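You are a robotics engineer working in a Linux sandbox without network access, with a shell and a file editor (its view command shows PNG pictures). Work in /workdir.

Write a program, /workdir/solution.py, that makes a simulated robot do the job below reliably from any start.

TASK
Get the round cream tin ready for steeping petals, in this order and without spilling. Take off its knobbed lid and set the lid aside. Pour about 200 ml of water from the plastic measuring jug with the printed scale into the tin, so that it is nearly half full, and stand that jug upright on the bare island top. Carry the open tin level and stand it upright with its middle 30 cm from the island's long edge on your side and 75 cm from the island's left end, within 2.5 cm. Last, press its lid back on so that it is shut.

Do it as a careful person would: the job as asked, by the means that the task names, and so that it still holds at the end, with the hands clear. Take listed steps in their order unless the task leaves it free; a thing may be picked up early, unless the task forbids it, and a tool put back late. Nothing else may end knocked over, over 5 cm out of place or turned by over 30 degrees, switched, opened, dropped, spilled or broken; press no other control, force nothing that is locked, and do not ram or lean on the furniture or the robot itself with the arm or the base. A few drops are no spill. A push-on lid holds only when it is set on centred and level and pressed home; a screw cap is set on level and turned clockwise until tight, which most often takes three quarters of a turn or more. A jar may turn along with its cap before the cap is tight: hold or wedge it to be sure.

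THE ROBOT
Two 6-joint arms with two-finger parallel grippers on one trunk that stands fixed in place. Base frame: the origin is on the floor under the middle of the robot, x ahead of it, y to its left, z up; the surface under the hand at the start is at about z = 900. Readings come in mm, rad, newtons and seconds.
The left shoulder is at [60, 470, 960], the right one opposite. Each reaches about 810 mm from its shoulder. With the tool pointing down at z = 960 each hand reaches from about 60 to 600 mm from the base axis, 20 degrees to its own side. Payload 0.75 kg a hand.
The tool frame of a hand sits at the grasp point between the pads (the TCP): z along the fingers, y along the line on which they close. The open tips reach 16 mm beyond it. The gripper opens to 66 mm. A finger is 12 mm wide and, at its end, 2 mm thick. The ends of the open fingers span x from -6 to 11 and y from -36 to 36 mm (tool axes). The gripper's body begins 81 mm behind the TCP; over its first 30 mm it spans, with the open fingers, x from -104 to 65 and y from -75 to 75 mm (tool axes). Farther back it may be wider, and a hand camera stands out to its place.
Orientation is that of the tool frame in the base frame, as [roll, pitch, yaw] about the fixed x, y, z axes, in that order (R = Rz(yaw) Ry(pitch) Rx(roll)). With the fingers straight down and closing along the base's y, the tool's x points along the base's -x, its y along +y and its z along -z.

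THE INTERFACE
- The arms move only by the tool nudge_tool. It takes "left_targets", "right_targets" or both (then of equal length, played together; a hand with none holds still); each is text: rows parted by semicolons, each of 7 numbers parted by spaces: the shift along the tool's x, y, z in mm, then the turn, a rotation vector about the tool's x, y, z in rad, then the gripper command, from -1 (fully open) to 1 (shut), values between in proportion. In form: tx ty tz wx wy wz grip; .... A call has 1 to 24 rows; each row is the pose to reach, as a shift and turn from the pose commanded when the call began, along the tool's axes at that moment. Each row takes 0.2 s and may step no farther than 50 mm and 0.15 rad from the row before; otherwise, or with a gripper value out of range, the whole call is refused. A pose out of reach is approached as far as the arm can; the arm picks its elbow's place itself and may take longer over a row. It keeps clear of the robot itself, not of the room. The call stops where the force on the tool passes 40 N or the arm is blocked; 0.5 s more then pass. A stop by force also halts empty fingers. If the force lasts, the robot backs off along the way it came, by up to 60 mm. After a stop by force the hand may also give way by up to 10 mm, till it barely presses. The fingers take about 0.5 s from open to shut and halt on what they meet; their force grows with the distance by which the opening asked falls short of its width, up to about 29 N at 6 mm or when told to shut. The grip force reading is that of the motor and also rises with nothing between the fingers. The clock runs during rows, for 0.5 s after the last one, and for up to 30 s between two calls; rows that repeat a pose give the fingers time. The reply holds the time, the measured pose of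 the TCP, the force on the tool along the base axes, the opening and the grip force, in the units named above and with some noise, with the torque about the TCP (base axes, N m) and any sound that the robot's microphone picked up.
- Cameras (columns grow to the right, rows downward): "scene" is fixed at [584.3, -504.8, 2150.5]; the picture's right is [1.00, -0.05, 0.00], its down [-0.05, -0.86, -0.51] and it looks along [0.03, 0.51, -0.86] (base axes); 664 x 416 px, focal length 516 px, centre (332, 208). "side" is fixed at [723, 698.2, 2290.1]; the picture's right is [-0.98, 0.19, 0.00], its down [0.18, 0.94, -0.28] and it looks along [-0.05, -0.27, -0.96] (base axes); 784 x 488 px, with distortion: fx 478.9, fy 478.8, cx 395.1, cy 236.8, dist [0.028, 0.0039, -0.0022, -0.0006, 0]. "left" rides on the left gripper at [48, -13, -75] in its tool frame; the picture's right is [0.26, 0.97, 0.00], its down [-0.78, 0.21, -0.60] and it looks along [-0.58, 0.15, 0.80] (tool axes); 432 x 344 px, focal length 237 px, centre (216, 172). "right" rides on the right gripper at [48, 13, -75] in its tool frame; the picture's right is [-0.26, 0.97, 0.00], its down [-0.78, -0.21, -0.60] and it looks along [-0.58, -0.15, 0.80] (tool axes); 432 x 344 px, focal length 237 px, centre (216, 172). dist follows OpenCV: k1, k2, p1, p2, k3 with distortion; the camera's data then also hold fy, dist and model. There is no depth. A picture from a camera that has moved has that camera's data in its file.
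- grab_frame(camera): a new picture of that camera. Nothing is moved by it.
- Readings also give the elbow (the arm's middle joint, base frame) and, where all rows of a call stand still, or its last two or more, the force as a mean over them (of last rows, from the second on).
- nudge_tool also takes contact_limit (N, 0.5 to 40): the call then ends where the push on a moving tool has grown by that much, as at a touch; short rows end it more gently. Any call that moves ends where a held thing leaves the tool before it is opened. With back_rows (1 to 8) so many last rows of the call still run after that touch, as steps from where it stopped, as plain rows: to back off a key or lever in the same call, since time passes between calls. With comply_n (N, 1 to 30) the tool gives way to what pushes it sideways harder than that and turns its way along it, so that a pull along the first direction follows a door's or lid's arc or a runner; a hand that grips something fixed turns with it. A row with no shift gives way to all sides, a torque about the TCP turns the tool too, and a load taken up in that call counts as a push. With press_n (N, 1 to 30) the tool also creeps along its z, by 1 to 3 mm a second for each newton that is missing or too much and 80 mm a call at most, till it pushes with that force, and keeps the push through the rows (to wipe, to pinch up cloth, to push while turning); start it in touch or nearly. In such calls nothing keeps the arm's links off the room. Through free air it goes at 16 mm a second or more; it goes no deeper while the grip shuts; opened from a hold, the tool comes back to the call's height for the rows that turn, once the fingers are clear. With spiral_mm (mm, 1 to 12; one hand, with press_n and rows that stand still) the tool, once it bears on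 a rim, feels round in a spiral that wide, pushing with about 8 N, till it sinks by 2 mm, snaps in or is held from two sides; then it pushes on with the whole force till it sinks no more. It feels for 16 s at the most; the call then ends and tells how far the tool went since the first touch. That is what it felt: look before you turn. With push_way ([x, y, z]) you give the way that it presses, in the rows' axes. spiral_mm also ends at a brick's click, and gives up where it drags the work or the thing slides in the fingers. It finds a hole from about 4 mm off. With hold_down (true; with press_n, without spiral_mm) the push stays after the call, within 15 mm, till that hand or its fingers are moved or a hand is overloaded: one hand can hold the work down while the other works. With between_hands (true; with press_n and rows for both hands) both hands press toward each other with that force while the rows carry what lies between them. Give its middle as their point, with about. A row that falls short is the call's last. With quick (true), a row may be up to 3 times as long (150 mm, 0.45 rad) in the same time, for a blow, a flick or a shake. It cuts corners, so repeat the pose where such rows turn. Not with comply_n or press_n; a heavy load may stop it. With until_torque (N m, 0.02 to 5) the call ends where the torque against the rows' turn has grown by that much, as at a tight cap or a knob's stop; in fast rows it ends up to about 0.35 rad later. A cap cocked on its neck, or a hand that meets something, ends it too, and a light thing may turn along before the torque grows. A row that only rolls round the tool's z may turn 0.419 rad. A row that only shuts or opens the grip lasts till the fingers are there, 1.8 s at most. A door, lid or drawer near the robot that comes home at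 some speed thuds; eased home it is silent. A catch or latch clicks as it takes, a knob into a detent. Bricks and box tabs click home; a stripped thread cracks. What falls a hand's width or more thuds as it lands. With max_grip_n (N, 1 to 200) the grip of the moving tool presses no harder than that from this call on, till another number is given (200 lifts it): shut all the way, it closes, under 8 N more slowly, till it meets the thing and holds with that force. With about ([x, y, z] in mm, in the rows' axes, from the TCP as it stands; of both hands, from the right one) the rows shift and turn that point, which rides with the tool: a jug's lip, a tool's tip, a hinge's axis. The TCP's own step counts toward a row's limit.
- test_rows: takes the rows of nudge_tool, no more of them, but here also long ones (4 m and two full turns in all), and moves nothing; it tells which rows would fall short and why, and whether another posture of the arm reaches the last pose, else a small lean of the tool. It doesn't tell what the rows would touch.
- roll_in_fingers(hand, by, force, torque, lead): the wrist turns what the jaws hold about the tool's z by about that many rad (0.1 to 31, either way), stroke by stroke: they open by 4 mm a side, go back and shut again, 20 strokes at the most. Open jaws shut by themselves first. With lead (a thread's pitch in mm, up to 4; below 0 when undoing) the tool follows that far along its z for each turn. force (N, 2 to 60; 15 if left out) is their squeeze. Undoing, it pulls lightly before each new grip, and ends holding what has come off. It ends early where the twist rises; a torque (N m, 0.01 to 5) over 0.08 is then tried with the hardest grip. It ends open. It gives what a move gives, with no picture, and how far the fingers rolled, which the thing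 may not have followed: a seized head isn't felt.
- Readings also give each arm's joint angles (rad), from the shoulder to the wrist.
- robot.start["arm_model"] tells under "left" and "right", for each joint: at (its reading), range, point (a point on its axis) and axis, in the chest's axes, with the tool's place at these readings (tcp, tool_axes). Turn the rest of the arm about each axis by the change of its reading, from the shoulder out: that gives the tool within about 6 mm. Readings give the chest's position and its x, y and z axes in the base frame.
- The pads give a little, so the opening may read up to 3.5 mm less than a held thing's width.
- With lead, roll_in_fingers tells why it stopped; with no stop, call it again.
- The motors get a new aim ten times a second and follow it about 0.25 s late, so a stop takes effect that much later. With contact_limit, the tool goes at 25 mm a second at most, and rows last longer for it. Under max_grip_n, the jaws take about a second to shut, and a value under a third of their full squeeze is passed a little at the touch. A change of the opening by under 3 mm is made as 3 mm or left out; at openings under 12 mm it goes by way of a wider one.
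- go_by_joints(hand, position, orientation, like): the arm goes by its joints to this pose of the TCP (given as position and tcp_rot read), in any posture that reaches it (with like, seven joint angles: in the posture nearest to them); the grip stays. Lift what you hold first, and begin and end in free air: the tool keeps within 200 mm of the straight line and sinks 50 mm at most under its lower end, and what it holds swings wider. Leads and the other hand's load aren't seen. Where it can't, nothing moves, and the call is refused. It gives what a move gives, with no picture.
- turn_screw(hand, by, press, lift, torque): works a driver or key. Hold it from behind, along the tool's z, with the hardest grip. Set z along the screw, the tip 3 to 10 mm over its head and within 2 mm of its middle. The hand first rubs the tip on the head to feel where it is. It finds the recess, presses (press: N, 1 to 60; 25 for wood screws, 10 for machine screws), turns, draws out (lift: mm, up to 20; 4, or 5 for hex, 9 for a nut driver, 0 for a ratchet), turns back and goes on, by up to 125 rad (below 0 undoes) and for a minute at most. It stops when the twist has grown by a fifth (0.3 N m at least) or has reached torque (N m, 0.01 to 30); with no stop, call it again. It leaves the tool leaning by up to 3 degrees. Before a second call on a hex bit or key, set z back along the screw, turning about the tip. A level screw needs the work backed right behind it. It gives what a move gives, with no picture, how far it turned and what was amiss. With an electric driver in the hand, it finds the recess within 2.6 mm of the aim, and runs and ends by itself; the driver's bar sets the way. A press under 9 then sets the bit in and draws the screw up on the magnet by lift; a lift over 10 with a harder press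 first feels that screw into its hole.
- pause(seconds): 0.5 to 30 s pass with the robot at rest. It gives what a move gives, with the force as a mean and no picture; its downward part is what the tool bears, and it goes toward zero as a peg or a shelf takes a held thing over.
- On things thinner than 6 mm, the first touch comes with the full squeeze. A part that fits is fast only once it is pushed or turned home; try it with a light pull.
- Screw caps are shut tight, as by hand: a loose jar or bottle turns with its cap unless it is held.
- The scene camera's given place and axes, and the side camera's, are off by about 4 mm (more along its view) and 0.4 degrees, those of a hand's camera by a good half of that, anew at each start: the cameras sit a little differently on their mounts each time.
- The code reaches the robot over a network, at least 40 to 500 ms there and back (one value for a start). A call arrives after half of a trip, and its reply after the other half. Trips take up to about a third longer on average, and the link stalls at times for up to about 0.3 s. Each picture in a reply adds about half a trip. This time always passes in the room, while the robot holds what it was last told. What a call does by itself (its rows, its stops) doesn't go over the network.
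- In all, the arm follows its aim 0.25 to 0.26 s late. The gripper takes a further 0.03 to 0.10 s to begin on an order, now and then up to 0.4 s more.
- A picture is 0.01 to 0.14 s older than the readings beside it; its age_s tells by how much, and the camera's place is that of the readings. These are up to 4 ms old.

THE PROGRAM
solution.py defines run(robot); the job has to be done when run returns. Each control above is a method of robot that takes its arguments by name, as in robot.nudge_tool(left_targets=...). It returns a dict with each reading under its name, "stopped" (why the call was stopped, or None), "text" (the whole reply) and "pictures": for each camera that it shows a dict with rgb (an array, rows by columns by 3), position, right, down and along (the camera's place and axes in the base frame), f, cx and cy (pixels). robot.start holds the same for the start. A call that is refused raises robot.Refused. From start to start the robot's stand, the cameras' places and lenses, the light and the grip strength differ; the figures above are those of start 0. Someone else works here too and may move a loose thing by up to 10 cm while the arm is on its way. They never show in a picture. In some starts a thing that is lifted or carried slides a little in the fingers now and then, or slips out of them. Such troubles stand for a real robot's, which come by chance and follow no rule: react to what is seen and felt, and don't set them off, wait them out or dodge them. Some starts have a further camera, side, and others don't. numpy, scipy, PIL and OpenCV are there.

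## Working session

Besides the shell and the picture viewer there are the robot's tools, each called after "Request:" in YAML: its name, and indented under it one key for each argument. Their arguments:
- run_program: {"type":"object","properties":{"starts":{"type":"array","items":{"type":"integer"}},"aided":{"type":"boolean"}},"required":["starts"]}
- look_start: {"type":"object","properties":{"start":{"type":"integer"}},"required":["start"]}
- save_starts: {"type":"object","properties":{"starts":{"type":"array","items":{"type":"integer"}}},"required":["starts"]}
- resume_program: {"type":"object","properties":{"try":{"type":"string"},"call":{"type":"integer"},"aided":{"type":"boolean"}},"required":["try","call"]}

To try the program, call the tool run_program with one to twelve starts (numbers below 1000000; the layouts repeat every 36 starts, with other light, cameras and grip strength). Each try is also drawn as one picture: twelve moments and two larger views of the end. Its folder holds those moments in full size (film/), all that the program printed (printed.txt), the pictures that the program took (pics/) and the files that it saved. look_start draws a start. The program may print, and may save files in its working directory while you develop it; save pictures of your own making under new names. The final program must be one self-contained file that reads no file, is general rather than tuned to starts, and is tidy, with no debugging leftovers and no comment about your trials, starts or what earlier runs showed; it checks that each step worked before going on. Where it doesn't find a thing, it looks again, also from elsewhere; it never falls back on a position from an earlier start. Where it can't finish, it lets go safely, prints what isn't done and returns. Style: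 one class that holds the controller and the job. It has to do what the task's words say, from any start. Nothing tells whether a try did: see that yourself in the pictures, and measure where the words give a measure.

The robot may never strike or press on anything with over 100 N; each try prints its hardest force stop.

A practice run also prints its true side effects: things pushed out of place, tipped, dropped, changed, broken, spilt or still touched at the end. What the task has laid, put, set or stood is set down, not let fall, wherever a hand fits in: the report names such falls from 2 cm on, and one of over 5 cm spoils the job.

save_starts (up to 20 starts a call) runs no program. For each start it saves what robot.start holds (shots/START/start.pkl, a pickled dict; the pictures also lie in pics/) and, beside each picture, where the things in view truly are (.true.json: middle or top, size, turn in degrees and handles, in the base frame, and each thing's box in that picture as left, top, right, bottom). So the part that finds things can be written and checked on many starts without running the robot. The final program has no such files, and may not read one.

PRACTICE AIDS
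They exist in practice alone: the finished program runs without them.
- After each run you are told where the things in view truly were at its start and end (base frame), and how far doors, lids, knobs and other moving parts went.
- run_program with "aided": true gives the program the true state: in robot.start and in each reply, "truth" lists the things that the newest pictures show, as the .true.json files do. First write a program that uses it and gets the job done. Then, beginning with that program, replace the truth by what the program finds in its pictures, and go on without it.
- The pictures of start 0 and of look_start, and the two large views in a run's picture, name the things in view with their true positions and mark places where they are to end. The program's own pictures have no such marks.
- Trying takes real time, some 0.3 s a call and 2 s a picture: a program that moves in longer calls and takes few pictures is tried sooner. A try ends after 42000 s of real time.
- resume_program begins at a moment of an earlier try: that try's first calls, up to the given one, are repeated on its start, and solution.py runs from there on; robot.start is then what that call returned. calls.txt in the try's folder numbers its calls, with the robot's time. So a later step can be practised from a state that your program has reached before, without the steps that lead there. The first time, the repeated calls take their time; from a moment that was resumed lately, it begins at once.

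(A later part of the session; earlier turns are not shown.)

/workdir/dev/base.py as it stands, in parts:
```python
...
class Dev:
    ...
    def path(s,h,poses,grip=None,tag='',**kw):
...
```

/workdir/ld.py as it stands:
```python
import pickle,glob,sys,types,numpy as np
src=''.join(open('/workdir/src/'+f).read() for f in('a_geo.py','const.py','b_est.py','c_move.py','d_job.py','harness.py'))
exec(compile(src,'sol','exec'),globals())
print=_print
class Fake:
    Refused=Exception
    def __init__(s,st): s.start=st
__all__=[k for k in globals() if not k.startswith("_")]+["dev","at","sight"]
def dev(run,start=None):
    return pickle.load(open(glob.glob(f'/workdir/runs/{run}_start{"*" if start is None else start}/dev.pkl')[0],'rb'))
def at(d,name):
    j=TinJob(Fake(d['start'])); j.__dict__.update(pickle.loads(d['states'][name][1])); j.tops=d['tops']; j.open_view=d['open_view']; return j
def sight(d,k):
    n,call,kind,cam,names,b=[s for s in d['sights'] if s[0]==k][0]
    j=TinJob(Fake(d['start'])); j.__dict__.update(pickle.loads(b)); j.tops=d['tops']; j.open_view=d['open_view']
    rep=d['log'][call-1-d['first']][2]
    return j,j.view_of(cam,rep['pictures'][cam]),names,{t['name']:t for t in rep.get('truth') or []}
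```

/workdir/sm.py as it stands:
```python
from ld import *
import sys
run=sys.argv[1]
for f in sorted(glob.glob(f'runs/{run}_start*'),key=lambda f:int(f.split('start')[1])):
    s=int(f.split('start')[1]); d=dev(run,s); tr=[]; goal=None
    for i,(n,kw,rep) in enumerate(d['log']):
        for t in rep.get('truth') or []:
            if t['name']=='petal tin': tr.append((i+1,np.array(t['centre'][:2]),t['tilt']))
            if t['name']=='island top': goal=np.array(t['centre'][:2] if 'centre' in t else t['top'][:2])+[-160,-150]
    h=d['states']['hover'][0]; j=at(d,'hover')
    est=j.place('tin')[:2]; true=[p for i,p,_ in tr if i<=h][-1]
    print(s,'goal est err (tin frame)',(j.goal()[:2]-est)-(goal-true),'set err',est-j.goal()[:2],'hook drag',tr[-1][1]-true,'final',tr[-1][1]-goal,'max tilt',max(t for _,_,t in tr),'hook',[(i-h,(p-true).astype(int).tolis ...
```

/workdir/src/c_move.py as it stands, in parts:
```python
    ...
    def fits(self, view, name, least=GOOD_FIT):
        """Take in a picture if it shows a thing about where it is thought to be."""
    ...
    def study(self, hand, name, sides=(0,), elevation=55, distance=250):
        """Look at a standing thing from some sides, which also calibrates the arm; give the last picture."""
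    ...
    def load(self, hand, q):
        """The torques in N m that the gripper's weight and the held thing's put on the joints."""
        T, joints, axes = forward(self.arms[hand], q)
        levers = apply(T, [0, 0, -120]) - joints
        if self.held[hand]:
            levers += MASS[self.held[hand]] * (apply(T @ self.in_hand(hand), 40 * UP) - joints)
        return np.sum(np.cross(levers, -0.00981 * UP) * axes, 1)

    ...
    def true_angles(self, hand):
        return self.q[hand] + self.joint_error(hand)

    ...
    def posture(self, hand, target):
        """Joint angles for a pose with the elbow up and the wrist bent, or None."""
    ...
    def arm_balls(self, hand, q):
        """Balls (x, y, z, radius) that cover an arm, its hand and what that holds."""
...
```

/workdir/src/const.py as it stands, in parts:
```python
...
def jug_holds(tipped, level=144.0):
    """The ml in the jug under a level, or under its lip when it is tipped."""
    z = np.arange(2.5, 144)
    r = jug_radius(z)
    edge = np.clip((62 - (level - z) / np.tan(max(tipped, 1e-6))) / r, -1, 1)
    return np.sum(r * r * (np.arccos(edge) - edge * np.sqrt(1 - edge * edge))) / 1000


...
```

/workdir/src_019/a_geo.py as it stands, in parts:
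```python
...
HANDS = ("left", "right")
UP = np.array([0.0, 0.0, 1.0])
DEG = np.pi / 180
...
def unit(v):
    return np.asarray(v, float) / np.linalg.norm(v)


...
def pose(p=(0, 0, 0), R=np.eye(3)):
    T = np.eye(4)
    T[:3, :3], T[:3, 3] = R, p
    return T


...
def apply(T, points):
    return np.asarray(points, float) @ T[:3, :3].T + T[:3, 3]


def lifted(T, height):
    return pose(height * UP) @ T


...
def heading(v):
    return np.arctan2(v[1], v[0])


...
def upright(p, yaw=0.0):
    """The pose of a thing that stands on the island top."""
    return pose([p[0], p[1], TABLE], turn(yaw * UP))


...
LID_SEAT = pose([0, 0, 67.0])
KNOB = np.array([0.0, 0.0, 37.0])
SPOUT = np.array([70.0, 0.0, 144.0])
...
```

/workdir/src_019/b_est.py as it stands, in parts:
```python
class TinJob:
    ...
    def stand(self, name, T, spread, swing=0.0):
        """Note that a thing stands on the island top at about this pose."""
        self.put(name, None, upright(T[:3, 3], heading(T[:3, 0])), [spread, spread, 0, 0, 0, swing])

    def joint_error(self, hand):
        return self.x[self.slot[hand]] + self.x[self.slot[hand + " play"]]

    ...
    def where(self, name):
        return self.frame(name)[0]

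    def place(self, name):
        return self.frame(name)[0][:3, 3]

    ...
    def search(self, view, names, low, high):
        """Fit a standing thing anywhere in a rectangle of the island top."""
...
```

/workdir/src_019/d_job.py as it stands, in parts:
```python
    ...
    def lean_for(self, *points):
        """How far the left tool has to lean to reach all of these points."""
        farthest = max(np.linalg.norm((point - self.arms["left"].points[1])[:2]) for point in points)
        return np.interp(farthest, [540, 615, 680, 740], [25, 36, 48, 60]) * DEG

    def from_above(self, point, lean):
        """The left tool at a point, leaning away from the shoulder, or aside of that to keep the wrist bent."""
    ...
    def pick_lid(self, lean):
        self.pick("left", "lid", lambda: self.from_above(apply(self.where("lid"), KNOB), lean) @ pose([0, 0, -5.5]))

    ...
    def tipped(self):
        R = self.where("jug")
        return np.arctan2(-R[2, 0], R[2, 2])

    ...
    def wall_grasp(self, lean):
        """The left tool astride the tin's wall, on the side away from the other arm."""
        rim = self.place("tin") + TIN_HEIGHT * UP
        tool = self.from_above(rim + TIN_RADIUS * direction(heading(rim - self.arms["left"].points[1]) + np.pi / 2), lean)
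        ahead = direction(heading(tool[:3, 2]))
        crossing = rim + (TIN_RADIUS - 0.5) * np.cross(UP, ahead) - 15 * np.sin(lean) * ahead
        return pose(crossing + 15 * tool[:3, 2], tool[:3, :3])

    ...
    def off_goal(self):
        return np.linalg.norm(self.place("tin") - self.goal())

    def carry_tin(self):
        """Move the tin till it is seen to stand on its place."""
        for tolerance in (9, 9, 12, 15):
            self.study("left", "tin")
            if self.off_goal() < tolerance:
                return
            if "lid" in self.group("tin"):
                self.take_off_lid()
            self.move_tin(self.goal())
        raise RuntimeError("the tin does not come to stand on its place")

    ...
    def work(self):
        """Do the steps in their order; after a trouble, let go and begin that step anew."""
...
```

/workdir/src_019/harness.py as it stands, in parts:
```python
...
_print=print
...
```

```bash
cd /workdir && python3 sm.py 020 2>&1 | cut -c1-260
```

```text
7426 goal est err (tin frame) [-3.1 -0.4] set err [-1.9 -1.6] hook drag [ 4. -2.] final [-1. -4.] max tilt 2 hook [(1, [0, 0]), (2, [0, 0]), (3, [2, -2]), (4, [2, -2]), (5, [3, -2]), (6, [4, -2])]
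10001 goal est err (tin frame) [-0.7  0.2] set err [2.7 2.8] hook drag [ 3. -1.] final [5. 2.] max tilt 1 hook [(1, [0, 0]), (2, [0, 0]), (3, [1, -1]), (4, [1, -1]), (5, [2, -2]), (6, [3, -1])]
10102 goal est err (tin frame) [-2.1 -2.3] set err [1.1 1.3] hook drag [ 5. -3.] final [ 4. -4.] max tilt 1 hook [(1, [0, 0]), (2, [0, 0]), (3, [3, -3]), (4, [3, -3]), (5, [4, -3]), (6, [5, -3])]
10203 goal est err (tin frame) [-0.3 -0.4] set err [0.3 2.4] hook drag [5. 0.] final [5. 2.] max tilt 1 hook [(1, [0, 0]), (2, [0, 0]), (3, [3, -1]), (4, [3, -1]), (5, [4, -1]), (6, [5, 0])]
10304 goal est err (tin frame) [-1.6  4.1] set err [ 1.6 -3.1] hook drag [ 6. -2.] final [ 6. -1.] max tilt 7 hook [(1, [0, 0]), (2, [0, 0]), (3, [2, -4]), (4, [3, -4]), (5, [3, -4]), (6, [6, -2])]
10405 goal est err (tin frame) [0.1 5.9] set err [ 0.9 -1.9] hook drag [7. 4.] final [8. 8.] max tilt 4 hook [(1, [0, 0]), (2, [0, 0]), (3, [3, -1]), (4, [3, -1]), (5, [4, -2]), (6, [7, 4])]
10506 goal est err (tin frame) [-5.6 -2.4] set err [1.6 0.4] hook drag [ -2. -10.] final [ -6. -12.] max tilt 7 hook [(1, [0, 0]), (2, [0, 0]), (3, [2, -1]), (4, [2, -2]), (5, [2, -2]), (6, [-2, -10])]
10607 goal est err (tin frame) [-2.4 -0.6] set err [-0.6 -0.4] hook drag [4. 0.] final [ 1. -1.] max tilt 10 hook [(1, [0, 0]), (2, [0, 0]), (3, [2, -1]), (4, [2, -1]), (5, [3, -2]), (6, [4, -1])]
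10708 goal est err (tin frame) [-1.6 -1.5] set err [-0.4 -0.5] hook drag [3. 0.] final [ 1. -2.] max tilt 1 hook [(1, [0, 0]), (2, [0, 0]), (3, [3, 0]), (4, [4, 0]), (5, [4, 0]), (6, [4, 0])]
10809 goal est err (tin frame) [1.  4.5] set err [ 1.  -1.5] hook drag [ 4. -1.] final [6. 2.] max tilt 3 hook [(1, [0, 0]), (2, [0, 0]), (3, [3, -1]), (4, [3, -1]), (5, [3, -1]), (6, [3, -1])]
```

```bash
cd /workdir && for s in 10607; do echo "#### $s"; awk '/== carry_tin call/,/== shut_tin call/' runs/020_start$s/log.txt | cut -c1-170; done; sed -n 120,186p runs/020_start10304/log.txt | cut -c1-165
```

```text
#### 10607
== carry_tin call 110 t=196.4
c112 left [ 375.8   48.4 1076.8] err [ 1.1  1.5 -0.9] 0.6deg F [ 17.6 -14.9   8.4] w 66.0 J35 [63.6 77.7]
  #54 c113 fit left ok q=0.90 shown=0.99 tin [413.3 -31.3 940. ] tilt 0.0 ERR [ 1.3 -0.3  0. ] tilt 0
c114 left [ 418.3   36.4 1030.8] err [-1.4  1.5 -1.9] 0.9deg F [ 14.  -15.4   4.4] w 66.0 J35 [79.3 47.5]
  #55 c115 fit left ok q=0.95 shown=0.53 tin [413.2 -31.3 940. ] tilt 0.0 ERR [ 1.2 -0.3  0. ] tilt 0
c116 left [435.4  14.  996.5] err [-1.  -0.5  0.3] 0.4deg F [-10.8  13.5  -2.3] w 33.0 J35 [76.3 43.8]
  #56 c117 fit left ok q=0.98 shown=0.36 tin [413.2 -31.3 940. ] tilt 0.0 ERR [ 1.2 -0.3  0. ] tilt 0
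c118 left [449.5  -1.5 968.1] err [ 0.  -0.3  0.2] 0.5deg F [-10.1  13.5  -1.7] w 33.0 J35 [72.8 41.8]
c119 fingers left 0 -> 6.4
c120 left [449.4  -4.2 998.8] err [ 0.1 -0.6  0.7] 0.3deg F [ -0.5   0.7 -13.2] w 4.6 J35 [67.8 47.5]
  #57 c121 fit side ok q=0.95 shown=0.56 tin [416.  -34.5 968.8] tilt 6.2 ERR [-1.  -0.5 -1.2] tilt 10
  #58 c122 fit scene ok q=0.92 shown=0.73 tin [417.8 -35.2 970.6] tilt 8.8 ERR [ 0.8 -1.2  0.6] tilt 10
  #59 c123 fit left ok q=0.85 shown=0.17 tin [417.6 -34.6 970.2] tilt 9.0 ERR [ 0.6 -0.6  0.2] tilt 10
c124 left [514.6  63.1 994. ] err [ 0.7 -0.8 -3. ] 0.3deg F [-20.3  16.3 -10.8] w 4.6 J35 [56.4 62.4]
  #60 c125 fit side ok q=0.93 shown=0.49 tin [481.7  32.6 963.4] tilt 1.0 ERR [ 0.7 -0.4  0.4] tilt 1
  #61 c126 fit scene ok q=0.87 shown=0.73 tin [481.7  32.  963.2] tilt 0.5 ERR [ 0.7 -1.   0.2] tilt 1
  #62 c127 fit left ok q=0.90 shown=0.17 tin [481.1  32.7 961.7] tilt 0.3 ERR [ 0.1 -0.3 -1.3] tilt 1
c128 left [575.7 132.8 996. ] err [-0.6 -0.6 -1.2] 0.2deg F [-22.7  12.7 -11.4] w 4.6 J35 [52.7 64.4]
  #63 c129 fit side ok q=0.94 shown=0.53 tin [548.4  98.1 965.2] tilt 1.0 ERR [ 0.4  0.1 -0.8] tilt 1
  #64 c130 fit scene ok q=0.89 shown=0.73 tin [548.8  97.6 965.8] tilt 0.2 ERR [ 0.8 -0.4 -0.2] tilt 1
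  #65 c131 fit left ok q=0.91 shown=0.18 tin [548.3  98.2 964.8] tilt 0.2 ERR [ 0.3  0.2 -1.2] tilt 1
c132 left [573.9 135.1 973.9] err [-2.2  1.8 -8.2] 1.0deg F [ 7.4 -5.2  2.9] w 4.6 J35 [56.4 61.6]
c133 left [575.9 134.4 969.6] err [-0.1  1.1  3.5] 0.1deg F [12.2 -8.2 12.1] w 4.6 J35 [57.7 59.5]
c134 fingers left 33 -> 32.6
c135 left [ 558.2  152.8 1072.7] err [1.8 2.5 2.7] 0.4deg F [-22.3  13.7 -12.7] w 32.6 J35 [46.6 75.3]
c136 left [ 488.2  160.6 1077.9] err [-0.4 -1.   0.2] 0.4deg F [ 19.9 -10.4   6. ] w 65.6 J35 [64.1 76.7]
  #66 c137 fit left ok q=0.83 shown=0.99 tin [547.9  98.1 940. ] tilt 0.0 ERR [ 0.9 -0.9  0. ] tilt 0
== shut_tin call 136 t=232.5
== carry_tin call 111 t=199.0
c113 left [ 371.6   54.6 1075.4] err [-0.9 -0.8  0.9] 0.1deg F [ 16.4 -13.1   6.5] w 65.8 J35 [76.  65.8]
  #54 c114 fit left ok q=0.90 shown=0.99 tin [411.6 -28.  940. ] tilt 0.0 ERR [2.6 2.  0. ] tilt 0
c115 left [ 418.2   38.2 1032.4] err [-0.   0.5 -0.6] 0.2deg F [-1.8  3.2  2.8] w 65.8 J35 [78.6 47.7]
  #55 c116 fit left ok q=0.96 shown=0.55 tin [411.5 -28.1 940. ] tilt 0.0 ERR [2.5 1.9 0. ] tilt 0
c117 left [434.1  18.2 996.4] err [-0.7  0.7  0.1] 0.4deg F [-12.   14.4  -2.4] w 32.8 J35 [75.9 44.2]
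  #56 c118 fit left ok q=0.96 shown=0.40 tin [411.5 -28.1 940. ] tilt 0.0 ERR [2.5 1.9 0. ] tilt 0
c119 left [445.4   0.7 967. ] err [-2.4 -1.3 -0.7] 0.3deg F [-13.4  15.3  -0.4] w 32.8 J35 [72.8 41.8]
c120 fingers left 0 -> 6.4
c121 left [446.1  -0.  994.8] err [-0.3  0.6 -3.1] 0.5deg F [  0.4   0.4 -13.8] w 6.1 J35 [68.5 47. ]
  #57 c122 fit side ok q=0.93 shown=0.51 tin [411.1 -27.5 967. ] tilt 0.5 ERR [2.1 2.5 0. ] tilt 3
  #58 c123 fit scene ok q=0.83 shown=0.73 tin [411.  -28.  968.9] tilt 0.3 ERR [2.  2.  1.9] tilt 3
  #59 c124 fit left ok q=0.94 shown=0.19 tin [410.6 -27.3 967.5] tilt 1.3 ERR [ 1.6  2.7 -0.5] tilt 3
c125 left [516.3  70.5 993.3] err [ 0.2  0.5 -3.2] 0.2deg F [-10.3   7.3  -5.3] w 5.5 J35 [67.9 48.6]
  #60 c126 fit side ok q=0.92 shown=0.55 tin [483.1  38.5 964. ] tilt 0.5 ERR [1.1 3.5 0. ] tilt 4
  #61 c127 fit scene ok q=0.91 shown=0.77 tin [483.1  38.2 965.5] tilt 0.7 ERR [1.1 3.2 1.5] tilt 4
  #62 c128 fit left ok q=0.92 shown=0.19 tin [482.4  38.3 963.6] tilt 1.2 ERR [ 0.4  3.3 -0.4] tilt 4
c129 left [580.4 144.2 995.1] err [-0.5  0.9 -2.4] 0.5deg F [-20.8  13.   -9.2] w 5.0 J35 [63.  52.4]
  #63 c130 fit side ok q=0.88 shown=0.54 tin [553.3 107.5 964.1] tilt 0.5 ERR [ 0.3  4.5 -0.9] tilt 5
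  #64 c131 fit scene ok q=0.83 shown=0.78 tin [553.4 107.2 965.4] tilt 1.1 ERR [0.4 4.2 0.4] tilt 5
  #65 c132 fit left ok q=0.85 shown=0.20 tin [553.6 107.3 964.2] tilt 1.2 ERR [-0.4  4.3 -0.8] tilt 5
c133 left [579.8 146.  980. ] err [-0.5  1.8 -3.2] 0.5deg F [ 2.5 -1.4  3.6] w 4.8 J35 [64.4 51.8]
c134 left [583.8 146.4 971.5] err [3.5 2.2 4.2] 0.7deg F [14.4 -6.1 12.5] w 4.3 J35 [65.8 49. ]
c135 fingers left 33 -> 33.4
c136 left [ 558.5  162.3 1065. ] err [-0.7 -0.5 -5. ] 0.6deg F [-16.    9.4  -9. ] w 33.4 J35 [59.8 62.5]
c137 left [ 493.6  170.8 1078.1] err [-1.3  0.1  0.5] 0.2deg F [ 19.5 -11.5   5.1] w 66.0 J35 [63.8 76.3]
  #66 c138 fit left ok q=0.83 shown=0.99 tin [560.2 104.8 940. ] tilt 0.0 ERR [2.2 3.8 0. ] tilt 0
c139 left [ 544.7  170.2 1034.7] err [0.5 0.1 2.6] 0.3deg F [13.8 -7.6  1.9] w 66.0 J35 [77.6 46.2]
  #67 c140 fit left ok q=0.94 shown=0.55 tin [560.4 104.5 940. ] tilt 0.0 ERR [2.4 3.5 0. ] tilt 0
c141 left [567.4 154.3 998. ] err [ 0.1 -1.3  2. ] 0.5deg F [-14.7   9.2  -2.3] w 33.0 J35 [74.6 42.3]
  #68 c142 fit left ok q=0.90 shown=0.40 tin [560.  104.5 940. ] tilt 0.0 ERR [2.  3.5 0. ] tilt 0
c143 left [584.6 143.2 969.9] err [-0.3 -1.4  1.9] 0.6deg F [-16.1   8.9  -2.2] w 33.0 J35 [71.3 40.2]
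c144 fingers left 0 -> 4.6
c145 left [585.9 144.1 999.6] err [ 0.6  1.1 -0.3] 0.6deg F [  2.3  -1.5 -12.1] w 4.0 J35 [66.5 46. ]
  #69 c146 fit side ok q=0.94 shown=0.60 tin [561.6 104.8 969.6] tilt 1.4 ERR [ 0.6  4.8 -2.4] tilt 3
  #70 c147 fit scene ok q=0.88 shown=0.75 tin [561.9 104.4 972.3] tilt 1.3 ERR [0.9 4.4 0.3] tilt 3
  #71 c148 fit left ok q=0.92 shown=0.17 tin [562. 104. 972.] tilt 2.1 ERR [ 1.  4. -0.] tilt 3
c149 left [582.9 141.9 997.3] err [-1.   1.1 -1.7] 0.1deg F [13.7 -7.6 -7.1] w 3.8 J35 [67.6 45.2]
  #72 c150 fit side ok q=0.96 shown=0.59 tin [554.5 107.8 964.9] tilt 0.5 ERR [ 0.5  3.8 -1.1] tilt 2
  #73 c151 fit scene ok q=0.85 shown=0.78 tin [554.5 107.6 966.1] tilt 0.5 ERR [0.5 3.6 0.1] tilt 2
  #74 c152 fit left ok q=0.94 shown=0.18 tin [554.8 107.8 965.4] tilt 0.5 ERR [ 0.8  3.8 -1.6] tilt 2
c153 left [579.8 142.6 998.4] err [ 0.4  1.1 -1.1] 0.2deg F [ 24.5 -14.3  -0.9] w 3.8 J35 [69.  44.4]
  #75 c154 fit side ok q=0.92 shown=0.59 tin [550.6 107.8 966.2] tilt 0.2 ERR [1.6 3.8 0.2] tilt 2
  #76 c155 fit scene ok q=0.87 shown=0.78 tin [550.3 107.6 966.5] tilt 0.3 ERR [1.3 3.6 0.5] tilt 2
  #77 c156 fit left ok q=0.89 shown=0.18 tin [549.8 107.4 965.6] tilt 0.4 ERR [ 0.8  3.4 -0.4] tilt 2
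c157 left [580.1 141.7 980.2] err [ 0.5  0.1 -4.2] 0.6deg F [ 3.5 -0.6  3.7] w 3.8 J35 [70.9 41.8]
c158 left [578.9 139.5 973.1] err [-0.7 -2.1  4.6] 0.1deg F [10.7 -5.8 10.1] w 3.8 J35 [72.5 39.6]
c159 fingers left 33 -> 32.9
c160 left [ 552.   160.8 1070.2] err [1.  1.9 0.2] 0.6deg F [-1.   1.5 -8.2] w 32.9 J35 [69.2 52. ]
c161 left [ 488.7  167.7 1083.5] err [-0.8  0.   5.9] 0.8deg F [-4.8  0.4 -9.3] w 65.9 J35 [64.  76.3]
  #78 c162 fit left ok q=0.83 shown=0.99 tin [553.  103.6 940. ] tilt 0.0 ERR [3.  2.6 0. ] tilt 0
== shut_tin call 161 t=267.3
== carry_tin+ call 161 t=267.3
c163 left [ 491.   166.2 1078.5] err [-1.6 -0.2  0.9] 0.5deg F [-10.7   5.3  -2.7] w 65.9 J35 [63.8 76.4]
  #79 c164 fit left ok q=0.82 shown=0.99 tin [553.6 103.2 940. ] tilt 0.0 ERR [3.6 2.2 0. ] tilt 0
c166 left [ 392.3  299.  1007.2] err [-2.   0.2  1. ] 0.2deg F [13.2 -4.5  3.2] w 65.9 J35 [122.7  42.2]
  #80 c167 fit left ok q=0.96 shown=0.71 lid [427.6 260.6 921. ] tilt 0.0 ERR [-1.4  2.6 -1. ] tilt 0
c168 left [413.3 277.4 968.9] err [ 1.2 -1.3 -0.8] 0.5deg F [-11.1   5.4  -1.3] w 49.9 J35 [122.2  34.4]
  #81 c169 fit left ok q=0.95 shown=0.64 lid [427.7 260.4 921. ] tilt 0.0 ERR [-1.3  2.4 -1. ] tilt 0
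c170 left [428.9 261.8 945.3] err [ 3.4 -1.1  3.9] 0.6deg F [-8.4  4.7  4.1] w 49.9 J35 [121.2  29. ]
c171 left [429.5 261.7 944.8] err [ 3.9 -1.1  3.3] 0.8deg F [ 5.  -1.2  8.2] w 49.7 J35 [121.2  28.8]
c172 left [429.3 261.9 944. ] err [ 3.7 -0.9  2.6] 1.4deg F [4.5 1.4 9. ] w 49.8 J35 [121.3  28.6]
c173 left [429.1 261.6 944.6] err [ 3.5 -1.2  3.2] 1.3deg F [13.6 -4.  12.5] w 49.6 J35 [121.4  28.5]
  !! call 174 nudge_tool [] stopped in row 1 (left hand): the force on the tool passed its limit at 40 N (the readings
c175 fingers left 0 -> 19.7
c176 left [429.2 261.  977.4] err [ 1.8 -0.2  2. ] 0.4deg F [ -0.9  -1.1 -10.7] w 19.6 J35 [118.1  33.9]
  #82 c177 fit left ok q=0.97 shown=0.41 lid [430.8 258.1 952.5] tilt 0.2 ERR [-0.2  2.1 -0.5] tilt 0
```

```bash
cd /workdir && for f in runs/020_start*/log.txt runs/019_start*/log.txt; do python3 - "$f" <<'E'
import sys,re
L=open(sys.argv[1]).read().split('\n'); out=[]
for i,l in enumerate(L):
    m=re.match(r'c\d+ fingers left 0 -> ([\d.]+)',l)
    if m and float(m[1])>12:
        k=i-1; es=[]
        while L[k].startswith(('c','  !!')):
            e=re.search(r'err \[([^\]]*)\]',L[k])
            if e: es.insert(0,e[1].split()[2])
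            k-=1
        out.append('/'.join(es)+' w'+m[1])
print(sys.argv[1].split('/')[1],' | '.join(out))
E
done
cat > t12.py <<'E'
from ld import *
for run,starts in (('020',[10607,10506,10304,10405,10809,7426]),):
  for s in starts:
    d=dev(run,s); c0=d['states']['carry_tin'][0]
    for k,call,kind,cam,names,b in d['sights']:
        if call>c0 and names==['tin']:
            st=pickle.loads(b)
            if st['held']['left']=='tin' and cam=='left':
                j,v,n,tr=sight(d,k); j.fits(v,'tin'); T=j.where('tin'); H=j.where('left')
                y=H[:3,1]; rad=unit((T[:3,3]-H[:3,3])*[1,1,0]); ax=np.cross(UP,rad)
                print(s,k,'tilt est out/side',np.round(np.array([T[:3,2]@rad,T[:3,2]@ax])/DEG,1),'true',tr['petal tin']['tilt'],'w',j.reply['left_width'],'lean',round(np.arccos(-H[2,2])/DEG),'closing tilt',round(y[2]/DEG,1),'closing vs radial',round(np.arcsin(y@ax)/DEG,1), [kk for kk in tr['petal tin'] if kk not in('name','centre','tilt','box','size')] if k<0 else '')
print(tr['petal tin'])
E
python3 t12.py
```

```text
020_start10001 4.5/3.5/3.6/3. w20.0 | 3.7/3.7/3.6/4. w20.0
020_start10102 1.6 w19.8 | 2.8/2.8/2.7/1.9 w19.8
020_start10203 0.5 w19.8 | 1.4 w19.8
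020_start10304 5.2/4./4./4.7 w19.7 | 3.9/3.3/2.6/3.2 w19.7
020_start10405 1.1 w20.1 | 1.2 w19.9 | 2.1 w20.1
020_start10506 3.3/2.1 w20.0 | 2.7 w20.0
020_start10607 2.6 w19.6 | 2. w19.6
020_start10708 1.8 w19.8 | 1.3 w19.8
020_start10809 3.2/3.1/2.4 w19.8 | 3.8/3.1/3.7/3.5 w19.8
020_start7426 1.7 w19.8 | 2.1 w19.8
019_start1037 2.7/2.5/2.5/2.5 w19.8 | 3.1/3.1/3.1/2.9 w20.0
019_start2210 1.8 w19.8 | 2.9/3.4/2.8/2.6 w19.7 | 2.6/2.5/1.9 w19.5 | 2.7 w19.8
019_start3391 2.5 w19.8 | 3.3/2.6/2.6/2.6 w19.8
019_start4712 2.3 w19.8 | 2.9/2.5 w19.8
019_start5903 4.3/3.9/3.9/3.9 w19.6 | 3.8/3.9/3.4/3.5 w19.9
019_start6150 4.4/3.7/3.2/3.2 w19.8 | 3.1/3.7/3.5/3.4 w19.8
019_start7426 0.6 w19.8
019_start8839 2.4 w19.8 | 1.2 w19.8
10607 59 tilt est out/side [-1.  -8.9] true 10 w 4.6 lean 36 closing tilt 0.6 closing vs radial 12.3 
10607 62 tilt est out/side [0.2 0.2] true 1 w 4.6 lean 27 closing tilt -0.2 closing vs radial -1.8 
10607 65 tilt est out/side [0.  0.2] true 1 w 4.6 lean 27 closing tilt -0.3 closing vs radial -1.4 
10506 49 tilt est out/side [ 5.5 -4.9] true 7 w 5.3 lean 36 closing tilt 0.3 closing vs radial 4.6 
10506 51 tilt est out/side [-0.4 -1.2] true 1 w 5.3 lean 32 closing tilt -5.4 closing vs radial -1.5 
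10506 53 tilt est out/side [0.3 0.3] true 1 w 5.3 lean 30 closing tilt -4.6 closing vs radial -3.1 
10304 59 tilt est out/side [ 0.1 -1.3] true 3 w 6.1 lean 35 closing tilt 0.1 closing vs radial -1.2 
10304 62 tilt est out/side [-0.1 -1.2] true 4 w 5.5 lean 34 closing tilt 0.0 closing vs radial -1.0 
10304 65 tilt est out/side [ 0.5 -1.1] true 5 w 5.0 lean 33 closing tilt 0.5 closing vs radial -0.0 
10304 71 tilt est out/side [-2.1 -0.1] true 3 w 4.0 lean 37 closing tilt 0.2 closing vs radial 0.2 
10304 74 tilt est out/side [-0.2  0.5] true 2 w 3.8 lean 37 closing tilt 2.5 closing vs radial -0.6 
10304 77 tilt est out/side [-0.2  0.4] true 2 w 3.8 lean 38 closing tilt 2.5 closing vs radial -0.6 
10405 66 tilt est out/side [1.5 3.7] true 2 w 2.7 lean 28 closing tilt 0.3 closing vs radial -2.6 
10405 67 tilt est out/side [1.5 3.7] true 2 w 2.7 lean 28 closing tilt 0.3 closing vs radial -2.6 
10405 73 tilt est out/side [0.5 2.9] true 1 w 4.4 lean 27 closing tilt 0.5 closing vs radial -3.4 
10405 76 tilt est out/side [0.6 0.2] true 3 w 4.4 lean 30 closing tilt 0.4 closing vs radial -0.3 
10405 79 tilt est out/side [ 0.4 -0.1] true 3 w 4.4 lean 29 closing tilt -0.3 closing vs radial -0.4 
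10809 61 tilt est out/side [1.6 2.5] true 1 w 4.5 lean 26 closing tilt -0.0 closing vs radial -1.5 
10809 64 tilt est out/side [ 1.8 -1.4] true 3 w 4.5 lean 28 closing tilt -1.7 closing vs radial 0.0 
10809 67 tilt est out/side [ 0.4 -0.3] true 3 w 4.5 lean 26 closing tilt -3.4 closing vs radial -2.6 
10809 73 tilt est out/side [ 1.6 -0. ] true 1 w 4.6 lean 26 closing tilt 0.1 closing vs radial -5.2 
10809 76 tilt est out/side [0.3 0.4] true 1 w 4.6 lean 26 closing tilt -1.2 closing vs radial -5.7 
10809 79 tilt est out/side [0.3 0.2] true 1 w 4.6 lean 26 closing tilt -1.5 closing vs radial -5.1 
7426 64 tilt est out/side [0.7 1.1] true 1 w 3.8 lean 28 closing tilt -0.2 closing vs radial -4.2 
7426 68 tilt est out/side [0.1 0.5] true 2 w 3.8 lean 28 closing tilt -0.9 closing vs radial -3.2 
7426 71 tilt est out/side [0.3 0.3] true 2 w 3.8 lean 28 closing tilt -0.8 closing vs radial -3.1 
{'name': 'petal tin', 'centre': [545.0, 202.0, 960.0], 'size': [96.0, 96.0, 80.0], 'yaw': -79.0, 'tilt': 2, 'foot_top_z': [918.0, 1003.0]}
```

```bash
cd /workdir && python3 - <<'E'
p='src/d_job.py'; s=open(p).read()
s=s.replace('''        self.pick("left", "lid", lambda: self.from_above(apply(self.where("lid"), KNOB), lean) @ pose([0, 0, -5.5]))''','''        def grasp():
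            return self.from_above(apply(self.where("lid"), KNOB), lean) @ pose([0, 0, -5.5])
        self.pick("left", "lid", grasp)''')
s=s.replace("for tolerance in (9, 9, 12, 15):","for tolerance in (10, 10, 12, 15):")
open(p,'w').write(s)
p='src/a_geo.py'; s=open(p).read()
s=s.replace("KNOB = np.array([0.0, 0.0, 37.0])","KNOB = np.array([0.0, 0.0, 39.5])")
open(p,'w').write(s)
E
cat > t13.py <<'E'
from ld import *
import sys, multiprocessing as mp
class Kin(TinJob):
    """kinematics only: perfect following, perfect pictures"""
    def follow(s,hand,path,hold=1,touching=False):
        for q in path:
            s.minq=min(s.minq,q[2]/DEG); s.minw=min(s.minw,q[4]/DEG)
            o=HANDS[hand=='left']; a=s.arm_balls(hand,q); b=s.arm_balls(o,s.true_angles(o))
            s.minc=min(s.minc,(np.linalg.norm(a[:,None,:3]-b[:,:3],axis=2)-a[:,3:]-b[:,3]).min())
        s.q[hand]=np.array(path[-1])-s.joint_error(hand); s.aim[hand]=s.q[hand]; return True
    def picture(s,c): return None
    def fits(s,*a): return True
    def sees(s,*a): return True
    def rest(s,h): pass
    def call(s,*a,**k): s.lid_sound='snap'
    def fingers(s,hand,o):
        s.reply[hand+'_width']=o or {'lid':20,'tin':5,'jug':8}[s.want]; return s.reply[hand+'_width']
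    def pick(s,hand,name,g): s.want=name; s.lid_sound='pop'; super().pick(hand,name,g)
    def gauge_jug(s,sides): s.study("right","jug",sides,62,290); return 321-s.ml
    def watch(s,in_jug):
        if s.held['right']: s.ml=max(s.ml,321-jug_holds(s.tipped()))
        return s.ml
    def lid_is_home(s): return True
    def attempt(s,action,*a):
        try: action(*a)
        except RuntimeError as e: s.tr.append(f'{action.__name__}: {e}'); return False
        return True
    def survey(s): s.study("left", "tin", (0, 45, -45), 50)
def case(a):
    start,what,dx,dy,yaw=a
    d=D[start]; j=at(d,'take_off_lid'); j.__class__=Kin; j.reply=dict(j.reply); j.reply['stopped']=None; j.ml=0; j.tr=[]; j.minq=j.minw=j.minc=999
    j.stand(what,upright(j.place(what)+[dx,dy,0],heading(j.where(what)[:3,0])+yaw*DEG),1)
    if np.linalg.norm(j.place('tin')-j.place('jug'))<130 or np.linalg.norm(j.place('tin')-apply(j.where('jug'),[-90,0,0]))<70: return a,'overlap'
    j.work(); return a,f'elbow {j.minq:.0f} wrist {j.minw:.0f} arms {j.minc:.0f} off {j.off_goal():.0f} ml {j.ml:.0f} lidspot {j.refuge.get("lid",np.eye(4))[:2,3]} {j.tr}'
import builtins, ld
ld.print=lambda *a:None
D={s:{k:v for k,v in dev('020',s).items() if k!='log'} for s in (10001,10607)}
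cases=[(s,w,round(100*np.cos(a*DEG)),round(100*np.sin(a*DEG)),y) for s in D for w,ys in (('tin',(0,)),('jug',(-25,25))) for a in range(0,360,45) for y in ys]
with mp.Pool(4) as p:
    for a,r in p.imap(case,cases): _print(a,r) if '_print' in globals() else builtins.print(a,r)
E
nproc; time OMP_NUM_THREADS=1 python3 t13.py 2>&1 | cut -c1-250
```

```text
2
(10001, 'tin', 100, 0, 0) elbow 32 wrist 25 arms 56 off 0 ml 198 lidspot [444. 356.] ['pour: the tin stood too far off for pouring']
(10001, 'tin', 71, 71, 0) elbow 44 wrist 25 arms 56 off 0 ml 198 lidspot [460. 368.] ['pour: the tin stood too far off for pouring', 'pour: the tin stood too far off for pouring']
(10001, 'tin', 0, 100, 0) elbow 44 wrist 25 arms 56 off 0 ml 198 lidspot [388. 400.] ['pour: the tin stood too far off for pouring']
(10001, 'tin', -71, 71, 0) elbow 44 wrist 20 arms 56 off 0 ml 198 lidspot [336. 368.] []
(10001, 'tin', -100, 0, 0) elbow 44 wrist 24 arms 56 off 0 ml 198 lidspot [352. 312.] []
(10001, 'tin', -71, -71, 0) elbow 44 wrist 31 arms 56 off 0 ml 198 lidspot [352. 272.] []
(10001, 'tin', 0, -100, 0) overlap
(10001, 'tin', 71, -71, 0) elbow 39 wrist 44 arms 180 off 208 ml 0 lidspot [368. 252.] ["pour: the left camera can't be brought to watch the tin", "pour: the left camera can't be brought to watch the tin", "pour: the left camera can't be brought to w
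(10001, 'jug', 100, 0, -25) elbow 58 wrist 31 arms 56 off 0 ml 198 lidspot [384. 304.] []
(10001, 'jug', 100, 0, 25) elbow 65 wrist 26 arms 309 off 189 ml 0 lidspot [384. 304.] ["pour: the jug's handle is out of reach", "pour: the jug's handle is out of reach", "pour: the jug's handle is out of reach", "pour: the jug's handle is out of re
(10001, 'jug', 71, 71, -25) elbow 56 wrist 27 arms 59 off 0 ml 198 lidspot [384. 304.] []
(10001, 'jug', 71, 71, 25) elbow 60 wrist 36 arms 309 off 262 ml 0 lidspot [384. 304.] ['pour: the tin stood too far off for pouring', 'pour: the tin could not be made out from near by', 'pour: the tin could not be made out from near by', 'pour: the 
(10001, 'jug', 0, 100, -25) overlap
(10001, 'jug', 0, 100, 25) overlap
(10001, 'jug', -71, 71, -25) elbow 36 wrist 31 arms 66 off 0 ml 198 lidspot [384. 304.] []
(10001, 'jug', -71, 71, 25) elbow 38 wrist 31 arms 66 off 0 ml 198 lidspot [384. 304.] []
(10001, 'jug', -100, 0, -25) elbow 57 wrist 31 arms 66 off 0 ml 198 lidspot [384. 304.] []
(10001, 'jug', -100, 0, 25) elbow 57 wrist 28 arms 66 off 0 ml 198 lidspot [384. 304.] []
(10001, 'jug', -71, -71, -25) elbow 63 wrist 31 arms 66 off 0 ml 198 lidspot [384. 304.] []
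(10001, 'jug', -71, -71, 25) elbow 66 wrist 30 arms 298 off 189 ml 0 lidspot [384. 304.] ["pour: the jug's handle is out of reach", "pour: the jug's handle is out of reach", "pour: the jug's handle is out of reach", "pour: the jug's handle is out of 
(10001, 'jug', 0, -100, -25) elbow 63 wrist 31 arms 66 off 0 ml 198 lidspot [384. 304.] []
(10001, 'jug', 0, -100, 25) elbow 55 wrist 18 arms 306 off 189 ml 0 lidspot [384. 304.] ["pour: the jug's handle is out of reach", "pour: the jug's handle is out of reach", "pour: the jug's handle is out of reach", "pour: the jug's handle is out of r
(10001, 'jug', 71, -71, -25) elbow 40 wrist 31 arms 66 off 0 ml 198 lidspot [384. 304.] []
(10001, 'jug', 71, -71, 25) elbow 41 wrist 26 arms 308 off 189 ml 0 lidspot [384. 304.] ["pour: the jug's handle is out of reach", "pour: the jug's handle is out of reach", "pour: the jug's handle is out of reach", "pour: the jug's handle is out of r
(10607, 'tin', 100, 0, 0) elbow 43 wrist 34 arms 256 off 132 ml 0 lidspot [436. 260.] ["pour: the left camera can't be brought to watch the tin", "pour: the left camera can't be brought to watch the tin", "pour: the left camera can't be brought to wa
(10607, 'tin', 71, 71, 0) elbow 59 wrist 32 arms 214 off 89 ml 0 lidspot [452. 272.] ["pour: the left camera can't be brought to watch the tin", "pour: the left camera can't be brought to watch the tin", "pour: the left camera can't be brought to wat
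(10607, 'tin', 0, 100, 0) elbow 59 wrist 30 arms 65 off 0 ml 198 lidspot [392. 316.] []
(10607, 'tin', -71, 71, 0) elbow 59 wrist 31 arms 72 off 0 ml 198 lidspot [328. 328.] []
(10607, 'tin', -100, 0, 0) elbow 59 wrist 29 arms 71 off 0 ml 198 lidspot [328. 328.] []
(10607, 'tin', -71, -71, 0) elbow 49 wrist 28 arms 71 off 0 ml 198 lidspot [420. 248.] []
(10607, 'tin', 0, -100, 0) overlap
(10607, 'tin', 71, -71, 0) elbow 44 wrist 30 arms 75 off 209 ml 198 lidspot [360. 156.] ["carry_tin: the tin is out of the left hand's reach", "carry_tin: the tin is out of the left hand's reach", "carry_tin: the tin is out of the left hand's reach",
(10607, 'jug', 100, 0, -25) elbow 59 wrist 28 arms 75 off 0 ml 198 lidspot [420. 248.] []
(10607, 'jug', 100, 0, 25) elbow 57 wrist 28 arms 270 off 228 ml 0 lidspot [420. 248.] ['pour: the tin stood too far off for pouring', 'pour: the tin stood too far off for pouring', 'pour: the tin stood too far off for pouring', 'pour: the tin stood 
(10607, 'jug', 71, 71, -25) elbow 56 wrist 28 arms 74 off 0 ml 198 lidspot [420. 248.] []
(10607, 'jug', 71, 71, 25) elbow 59 wrist 28 arms 331 off 189 ml 0 lidspot [420. 248.] ["pour: the jug's handle is out of reach", "pour: the jug's handle is out of reach", "pour: the jug's handle is out of reach", "pour: the jug's handle is out of re
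(10607, 'jug', 0, 100, -25) overlap
(10607, 'jug', 0, 100, 25) overlap
(10607, 'jug', -71, 71, -25) elbow 59 wrist 28 arms 75 off 0 ml 198 lidspot [420. 248.] []
(10607, 'jug', -71, 71, 25) elbow 59 wrist 17 arms 65 off 0 ml 198 lidspot [420. 248.] []
(10607, 'jug', -100, 0, -25) elbow 59 wrist 28 arms 75 off 0 ml 198 lidspot [420. 248.] []
(10607, 'jug', -100, 0, 25) elbow 59 wrist 28 arms 273 off 189 ml 0 lidspot [420. 248.] ["pour: the jug's handle is out of reach", "pour: the jug's handle is out of reach", "pour: the jug's handle is out of reach", "pour: the jug's handle is out of r
(10607, 'jug', -71, -71, -25) elbow 59 wrist 28 arms 75 off 0 ml 198 lidspot [420. 248.] []
(10607, 'jug', -71, -71, 25) elbow 59 wrist 28 arms 270 off 228 ml 0 lidspot [420. 248.] ['pour: the tin stood too far off for pouring', 'pour: the tin stood too far off for pouring', 'pour: the tin stood too far off for pouring', 'pour: the tin stoo
(10607, 'jug', 0, -100, -25) elbow 59 wrist 28 arms 75 off 0 ml 198 lidspot [420. 248.] []
(10607, 'jug', 0, -100, 25) elbow 59 wrist 28 arms 270 off 228 ml 0 lidspot [420. 248.] ['pour: the tin stood too far off for pouring', 'pour: the tin stood too far off for pouring', 'pour: the tin stood too far off for pouring', 'pour: the tin stood
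(10607, 'jug', 71, -71, -25) elbow 44 wrist 28 arms 75 off 0 ml 198 lidspot [420. 248.] []
(10607, 'jug', 71, -71, 25) elbow 58 wrist 28 arms 270 off 228 ml 0 lidspot [420. 248.] ['pour: the tin stood too far off for pouring', 'pour: the tin stood too far off for pouring', 'pour: the tin stood too far off for pouring', 'pour: the tin stood
real	1m18.848s
user	2m7.548s
sys	0m0.443s
```

```bash
cd /workdir && cat > t14.py <<'E'
import pickle,glob,numpy as np,collections
for f in sorted(glob.glob('runs/01[689]_start*/dev.pkl')+glob.glob('runs/020_start*/dev.pkl')):
    d=pickle.load(open(f,'rb')); pos=collections.defaultdict(list); out=[]
    held=set()
    for i,(n,kw,rep) in enumerate([(0,0,d['start'])]+d['log']):
        for t in rep.get('truth') or []:
            c=np.array(t.get('centre',t.get('top'))); pos[t['name']].append((i,c))
    for name,l in pos.items():
        u=[]
        for i,c in l:
            if all(np.linalg.norm(c-x)>8 for _,x in u): u.append((i,c))
        if name in('petal tin','measuring jug','lid'):
            cp={'lid':'take_off_lid','measuring jug':'pour_in','petal tin':'carry_tin'}[name]
            if len(u)>1 and cp in d['states']: out.append(f'{name[:5]} first moves at {u[1][0]-d["states"][cp][0]:+d}')
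        elif len(u)>1: out.append(f'{name}:{len(u)}')
    print(f.split('/')[1],', '.join(out))
E
python3 t14.py | cut -c1-220
```

```text
016_start10 petal first moves at +11, lid first moves at +8, rose petal:4, rose:7, stem offcut:4, rose leaf:5
016_start11 petal first moves at +8, lid first moves at +9, rose:8, rose petal:4, stem offcut:4, rose leaf:3
016_start4 petal first moves at +10, lid first moves at +9, rose petal:4, rose:8, stem offcut:5, rose leaf:5
016_start5 petal first moves at +8, lid first moves at +9, rose:8, rose petal:4, stem offcut:4, rose leaf:3
016_start6 petal first moves at +11, lid first moves at +10, rose petal:4, rose:8, stem offcut:4, rose leaf:5
016_start7 petal first moves at +11, lid first moves at +8, rose petal:4, rose:8, stem offcut:4, rose leaf:5
016_start8 petal first moves at +9, lid first moves at +9, rose leaf:3, rose petal:2, stem offcut:3, rose:7
016_start9 petal first moves at +10, lid first moves at +8, rose petal:3, rose:8, stem offcut:4, rose leaf:6
018_start12 petal first moves at +8, lid first moves at +9, rose petal:4, rose:8, stem offcut:4, rose leaf:5
018_start13 petal first moves at +9, lid first moves at +8, rose petal:4, rose:8, stem offcut:4, rose leaf:5
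018_start14 petal first moves at +8, lid first moves at +9, rose:8, rose petal:4, rose leaf:3, stem offcut:3
018_start15 petal first moves at +10, lid first moves at +9, rose petal:4, rose:8, stem offcut:4, rose leaf:5
018_start16 petal first moves at +9, lid first moves at +8, rose petal:4, rose:8, stem offcut:4, rose leaf:5
018_start17 petal first moves at +8, lid first moves at +10, rose:8, rose petal:4, stem offcut:4, rose leaf:3
018_start18 petal first moves at +8, lid first moves at +9, rose petal:4, rose:8, stem offcut:4, rose leaf:5
018_start19 petal first moves at +9, lid first moves at +9, rose petal:4, rose:8, rose leaf:6, stem offcut:4
018_start20 petal first moves at +8, lid first moves at +9, rose leaf:3, rose petal:2, stem offcut:3, rose:7
018_start21 petal first moves at +8, lid first moves at +9, rose petal:4, rose:8, stem offcut:4, rose leaf:5
019_start1037 petal first moves at +10, measu first moves at +0, lid first moves at +13, rose petal:4, rose:8, stem offcut:4, rose leaf:5
019_start2210 petal first moves at +10, measu first moves at +0, lid first moves at +10, rose:8, rose petal:4, rose leaf:3, stem offcut:3
019_start3391 petal first moves at +10, measu first moves at +0, lid first moves at +10, rose petal:3, rose:8, stem offcut:4, rose leaf:6
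019_start4712 petal first moves at +10, measu first moves at +0, lid first moves at +11, rose:8, rose petal:4, rose leaf:3, stem offcut:3
019_start5903 petal first moves at +10, measu first moves at +0, lid first moves at +14, rose leaf:3, rose petal:2, stem offcut:3, rose:7
019_start6150 petal first moves at +10, measu first moves at +0, lid first moves at +14, rose leaf:3, rose petal:3, stem offcut:3, rose:7
019_start7426 lid first moves at +9, rose petal:4, rose:6, rose leaf:6, stem offcut:3
019_start8839 petal first moves at +10, measu first moves at +0, lid first moves at +10, rose petal:4, rose:8, stem offcut:5, rose leaf:5
020_start10001 petal first moves at +10, measu first moves at +0, lid first moves at +13, rose petal:4, rose:8, stem offcut:4, rose leaf:5
020_start10102 petal first moves at +10, measu first moves at +0, lid first moves at +11, rose petal:4, rose:8, stem offcut:4, rose leaf:5
020_start10203 petal first moves at +11, measu first moves at +0, lid first moves at +10, rose petal:4, rose:8, stem offcut:5, rose leaf:5
020_start10304 petal first moves at +10, measu first moves at +0, lid first moves at +14, rose:8, rose petal:4, stem offcut:4, rose leaf:3
020_start10405 petal first moves at +10, measu first moves at +0, lid first moves at +10, rose petal:4, rose:8, stem offcut:4, rose leaf:5
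020_start10506 petal first moves at +10, measu first moves at +0, lid first moves at +11, rose:8, rose petal:4, stem offcut:4, rose leaf:3
020_start10607 petal first moves at +10, measu first moves at +0, lid first moves at +11, rose:8, rose petal:4, stem offcut:4, rose leaf:3
020_start10708 petal first moves at +11, measu first moves at +0, lid first moves at +10, rose petal:4, rose:8, stem offcut:4, rose leaf:5
020_start10809 petal first moves at +10, measu first moves at +0, lid first moves at +12, rose petal:4, rose:7, stem offcut:4, rose leaf:5
020_start7426 petal first moves at +11, measu first moves at +0, lid first moves at +10, rose petal:4, rose:8, rose leaf:6, stem offcut:3
```

```bash
cd /workdir && cat > t15.py <<'E'
from ld import *
d=dev('020',10607); j=at(d,'carry_tin')
for p in ([481,-101],[410,-130],[510,-30],[450,-120]):
    j.stand('tin',upright(p),1)
    print('tin',p,'lean_for',j.lean_for(j.place('tin'))/DEG)
    for lean in (36,42,48,54,60):
        G=j.wall_grasp(lean*DEG); sw=(heading(G[:3,3]-j.arms['left'].points[1])-heading(G[:3,2]))/DEG
        r=[j.posture('left',T) for T in (G,G@pose([0,0,-80]),lifted(G,30))]
        print('  lean',lean,'swing',round(sw),[None if q is None else (q[[2,4]]/DEG).round() for q in r])
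E
python3 t15.py
```

```text
tin [481, -101] lean_for 53.90084002570245
  lean 36 swing 58 [None, None, None]
  lean 42 swing 0 [array([33., 53.]), array([54., 49.]), array([20., 62.])]
  lean 48 swing 0 [array([46., 39.]), array([66., 36.]), array([41., 44.])]
  lean 54 swing 10 [array([50., 32.]), None, array([45., 37.])]
  lean 60 swing 58 [None, None, None]
tin [410, -130] lean_for 50.94171583797286
  lean 36 swing 58 [None, None, None]
  lean 42 swing 0 [array([44., 47.]), array([61., 46.]), array([38., 53.])]
  lean 48 swing 0 [array([54., 35.]), array([72., 34.]), array([50., 40.])]
  lean 54 swing 58 [None, None, None]
  lean 60 swing 58 [None, None, None]
tin [510, -30] lean_for 46.66256032509907
  lean 36 swing 0 [array([45., 54.]), array([57., 56.]), array([39., 60.])]
  lean 42 swing 0 [array([56., 42.]), array([69., 43.]), array([51., 47.])]
  lean 48 swing 0 [array([64., 31.]), array([79., 31.]), array([60., 36.])]
  lean 54 swing 58 [None, None, None]
  lean 60 swing 58 [None, None, None]
tin [450, -120] lean_for 53.46632249408337
  lean 36 swing 58 [None, None, None]
  lean 42 swing 0 [array([35., 52.]), array([55., 49.]), array([24., 60.])]
  lean 48 swing 0 [array([48., 38.]), array([67., 35.]), array([42., 44.])]
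  lean 54 swing 10 [array([51., 31.]), None, array([46., 36.])]
  lean 60 swing 58 [None, None, None]
```

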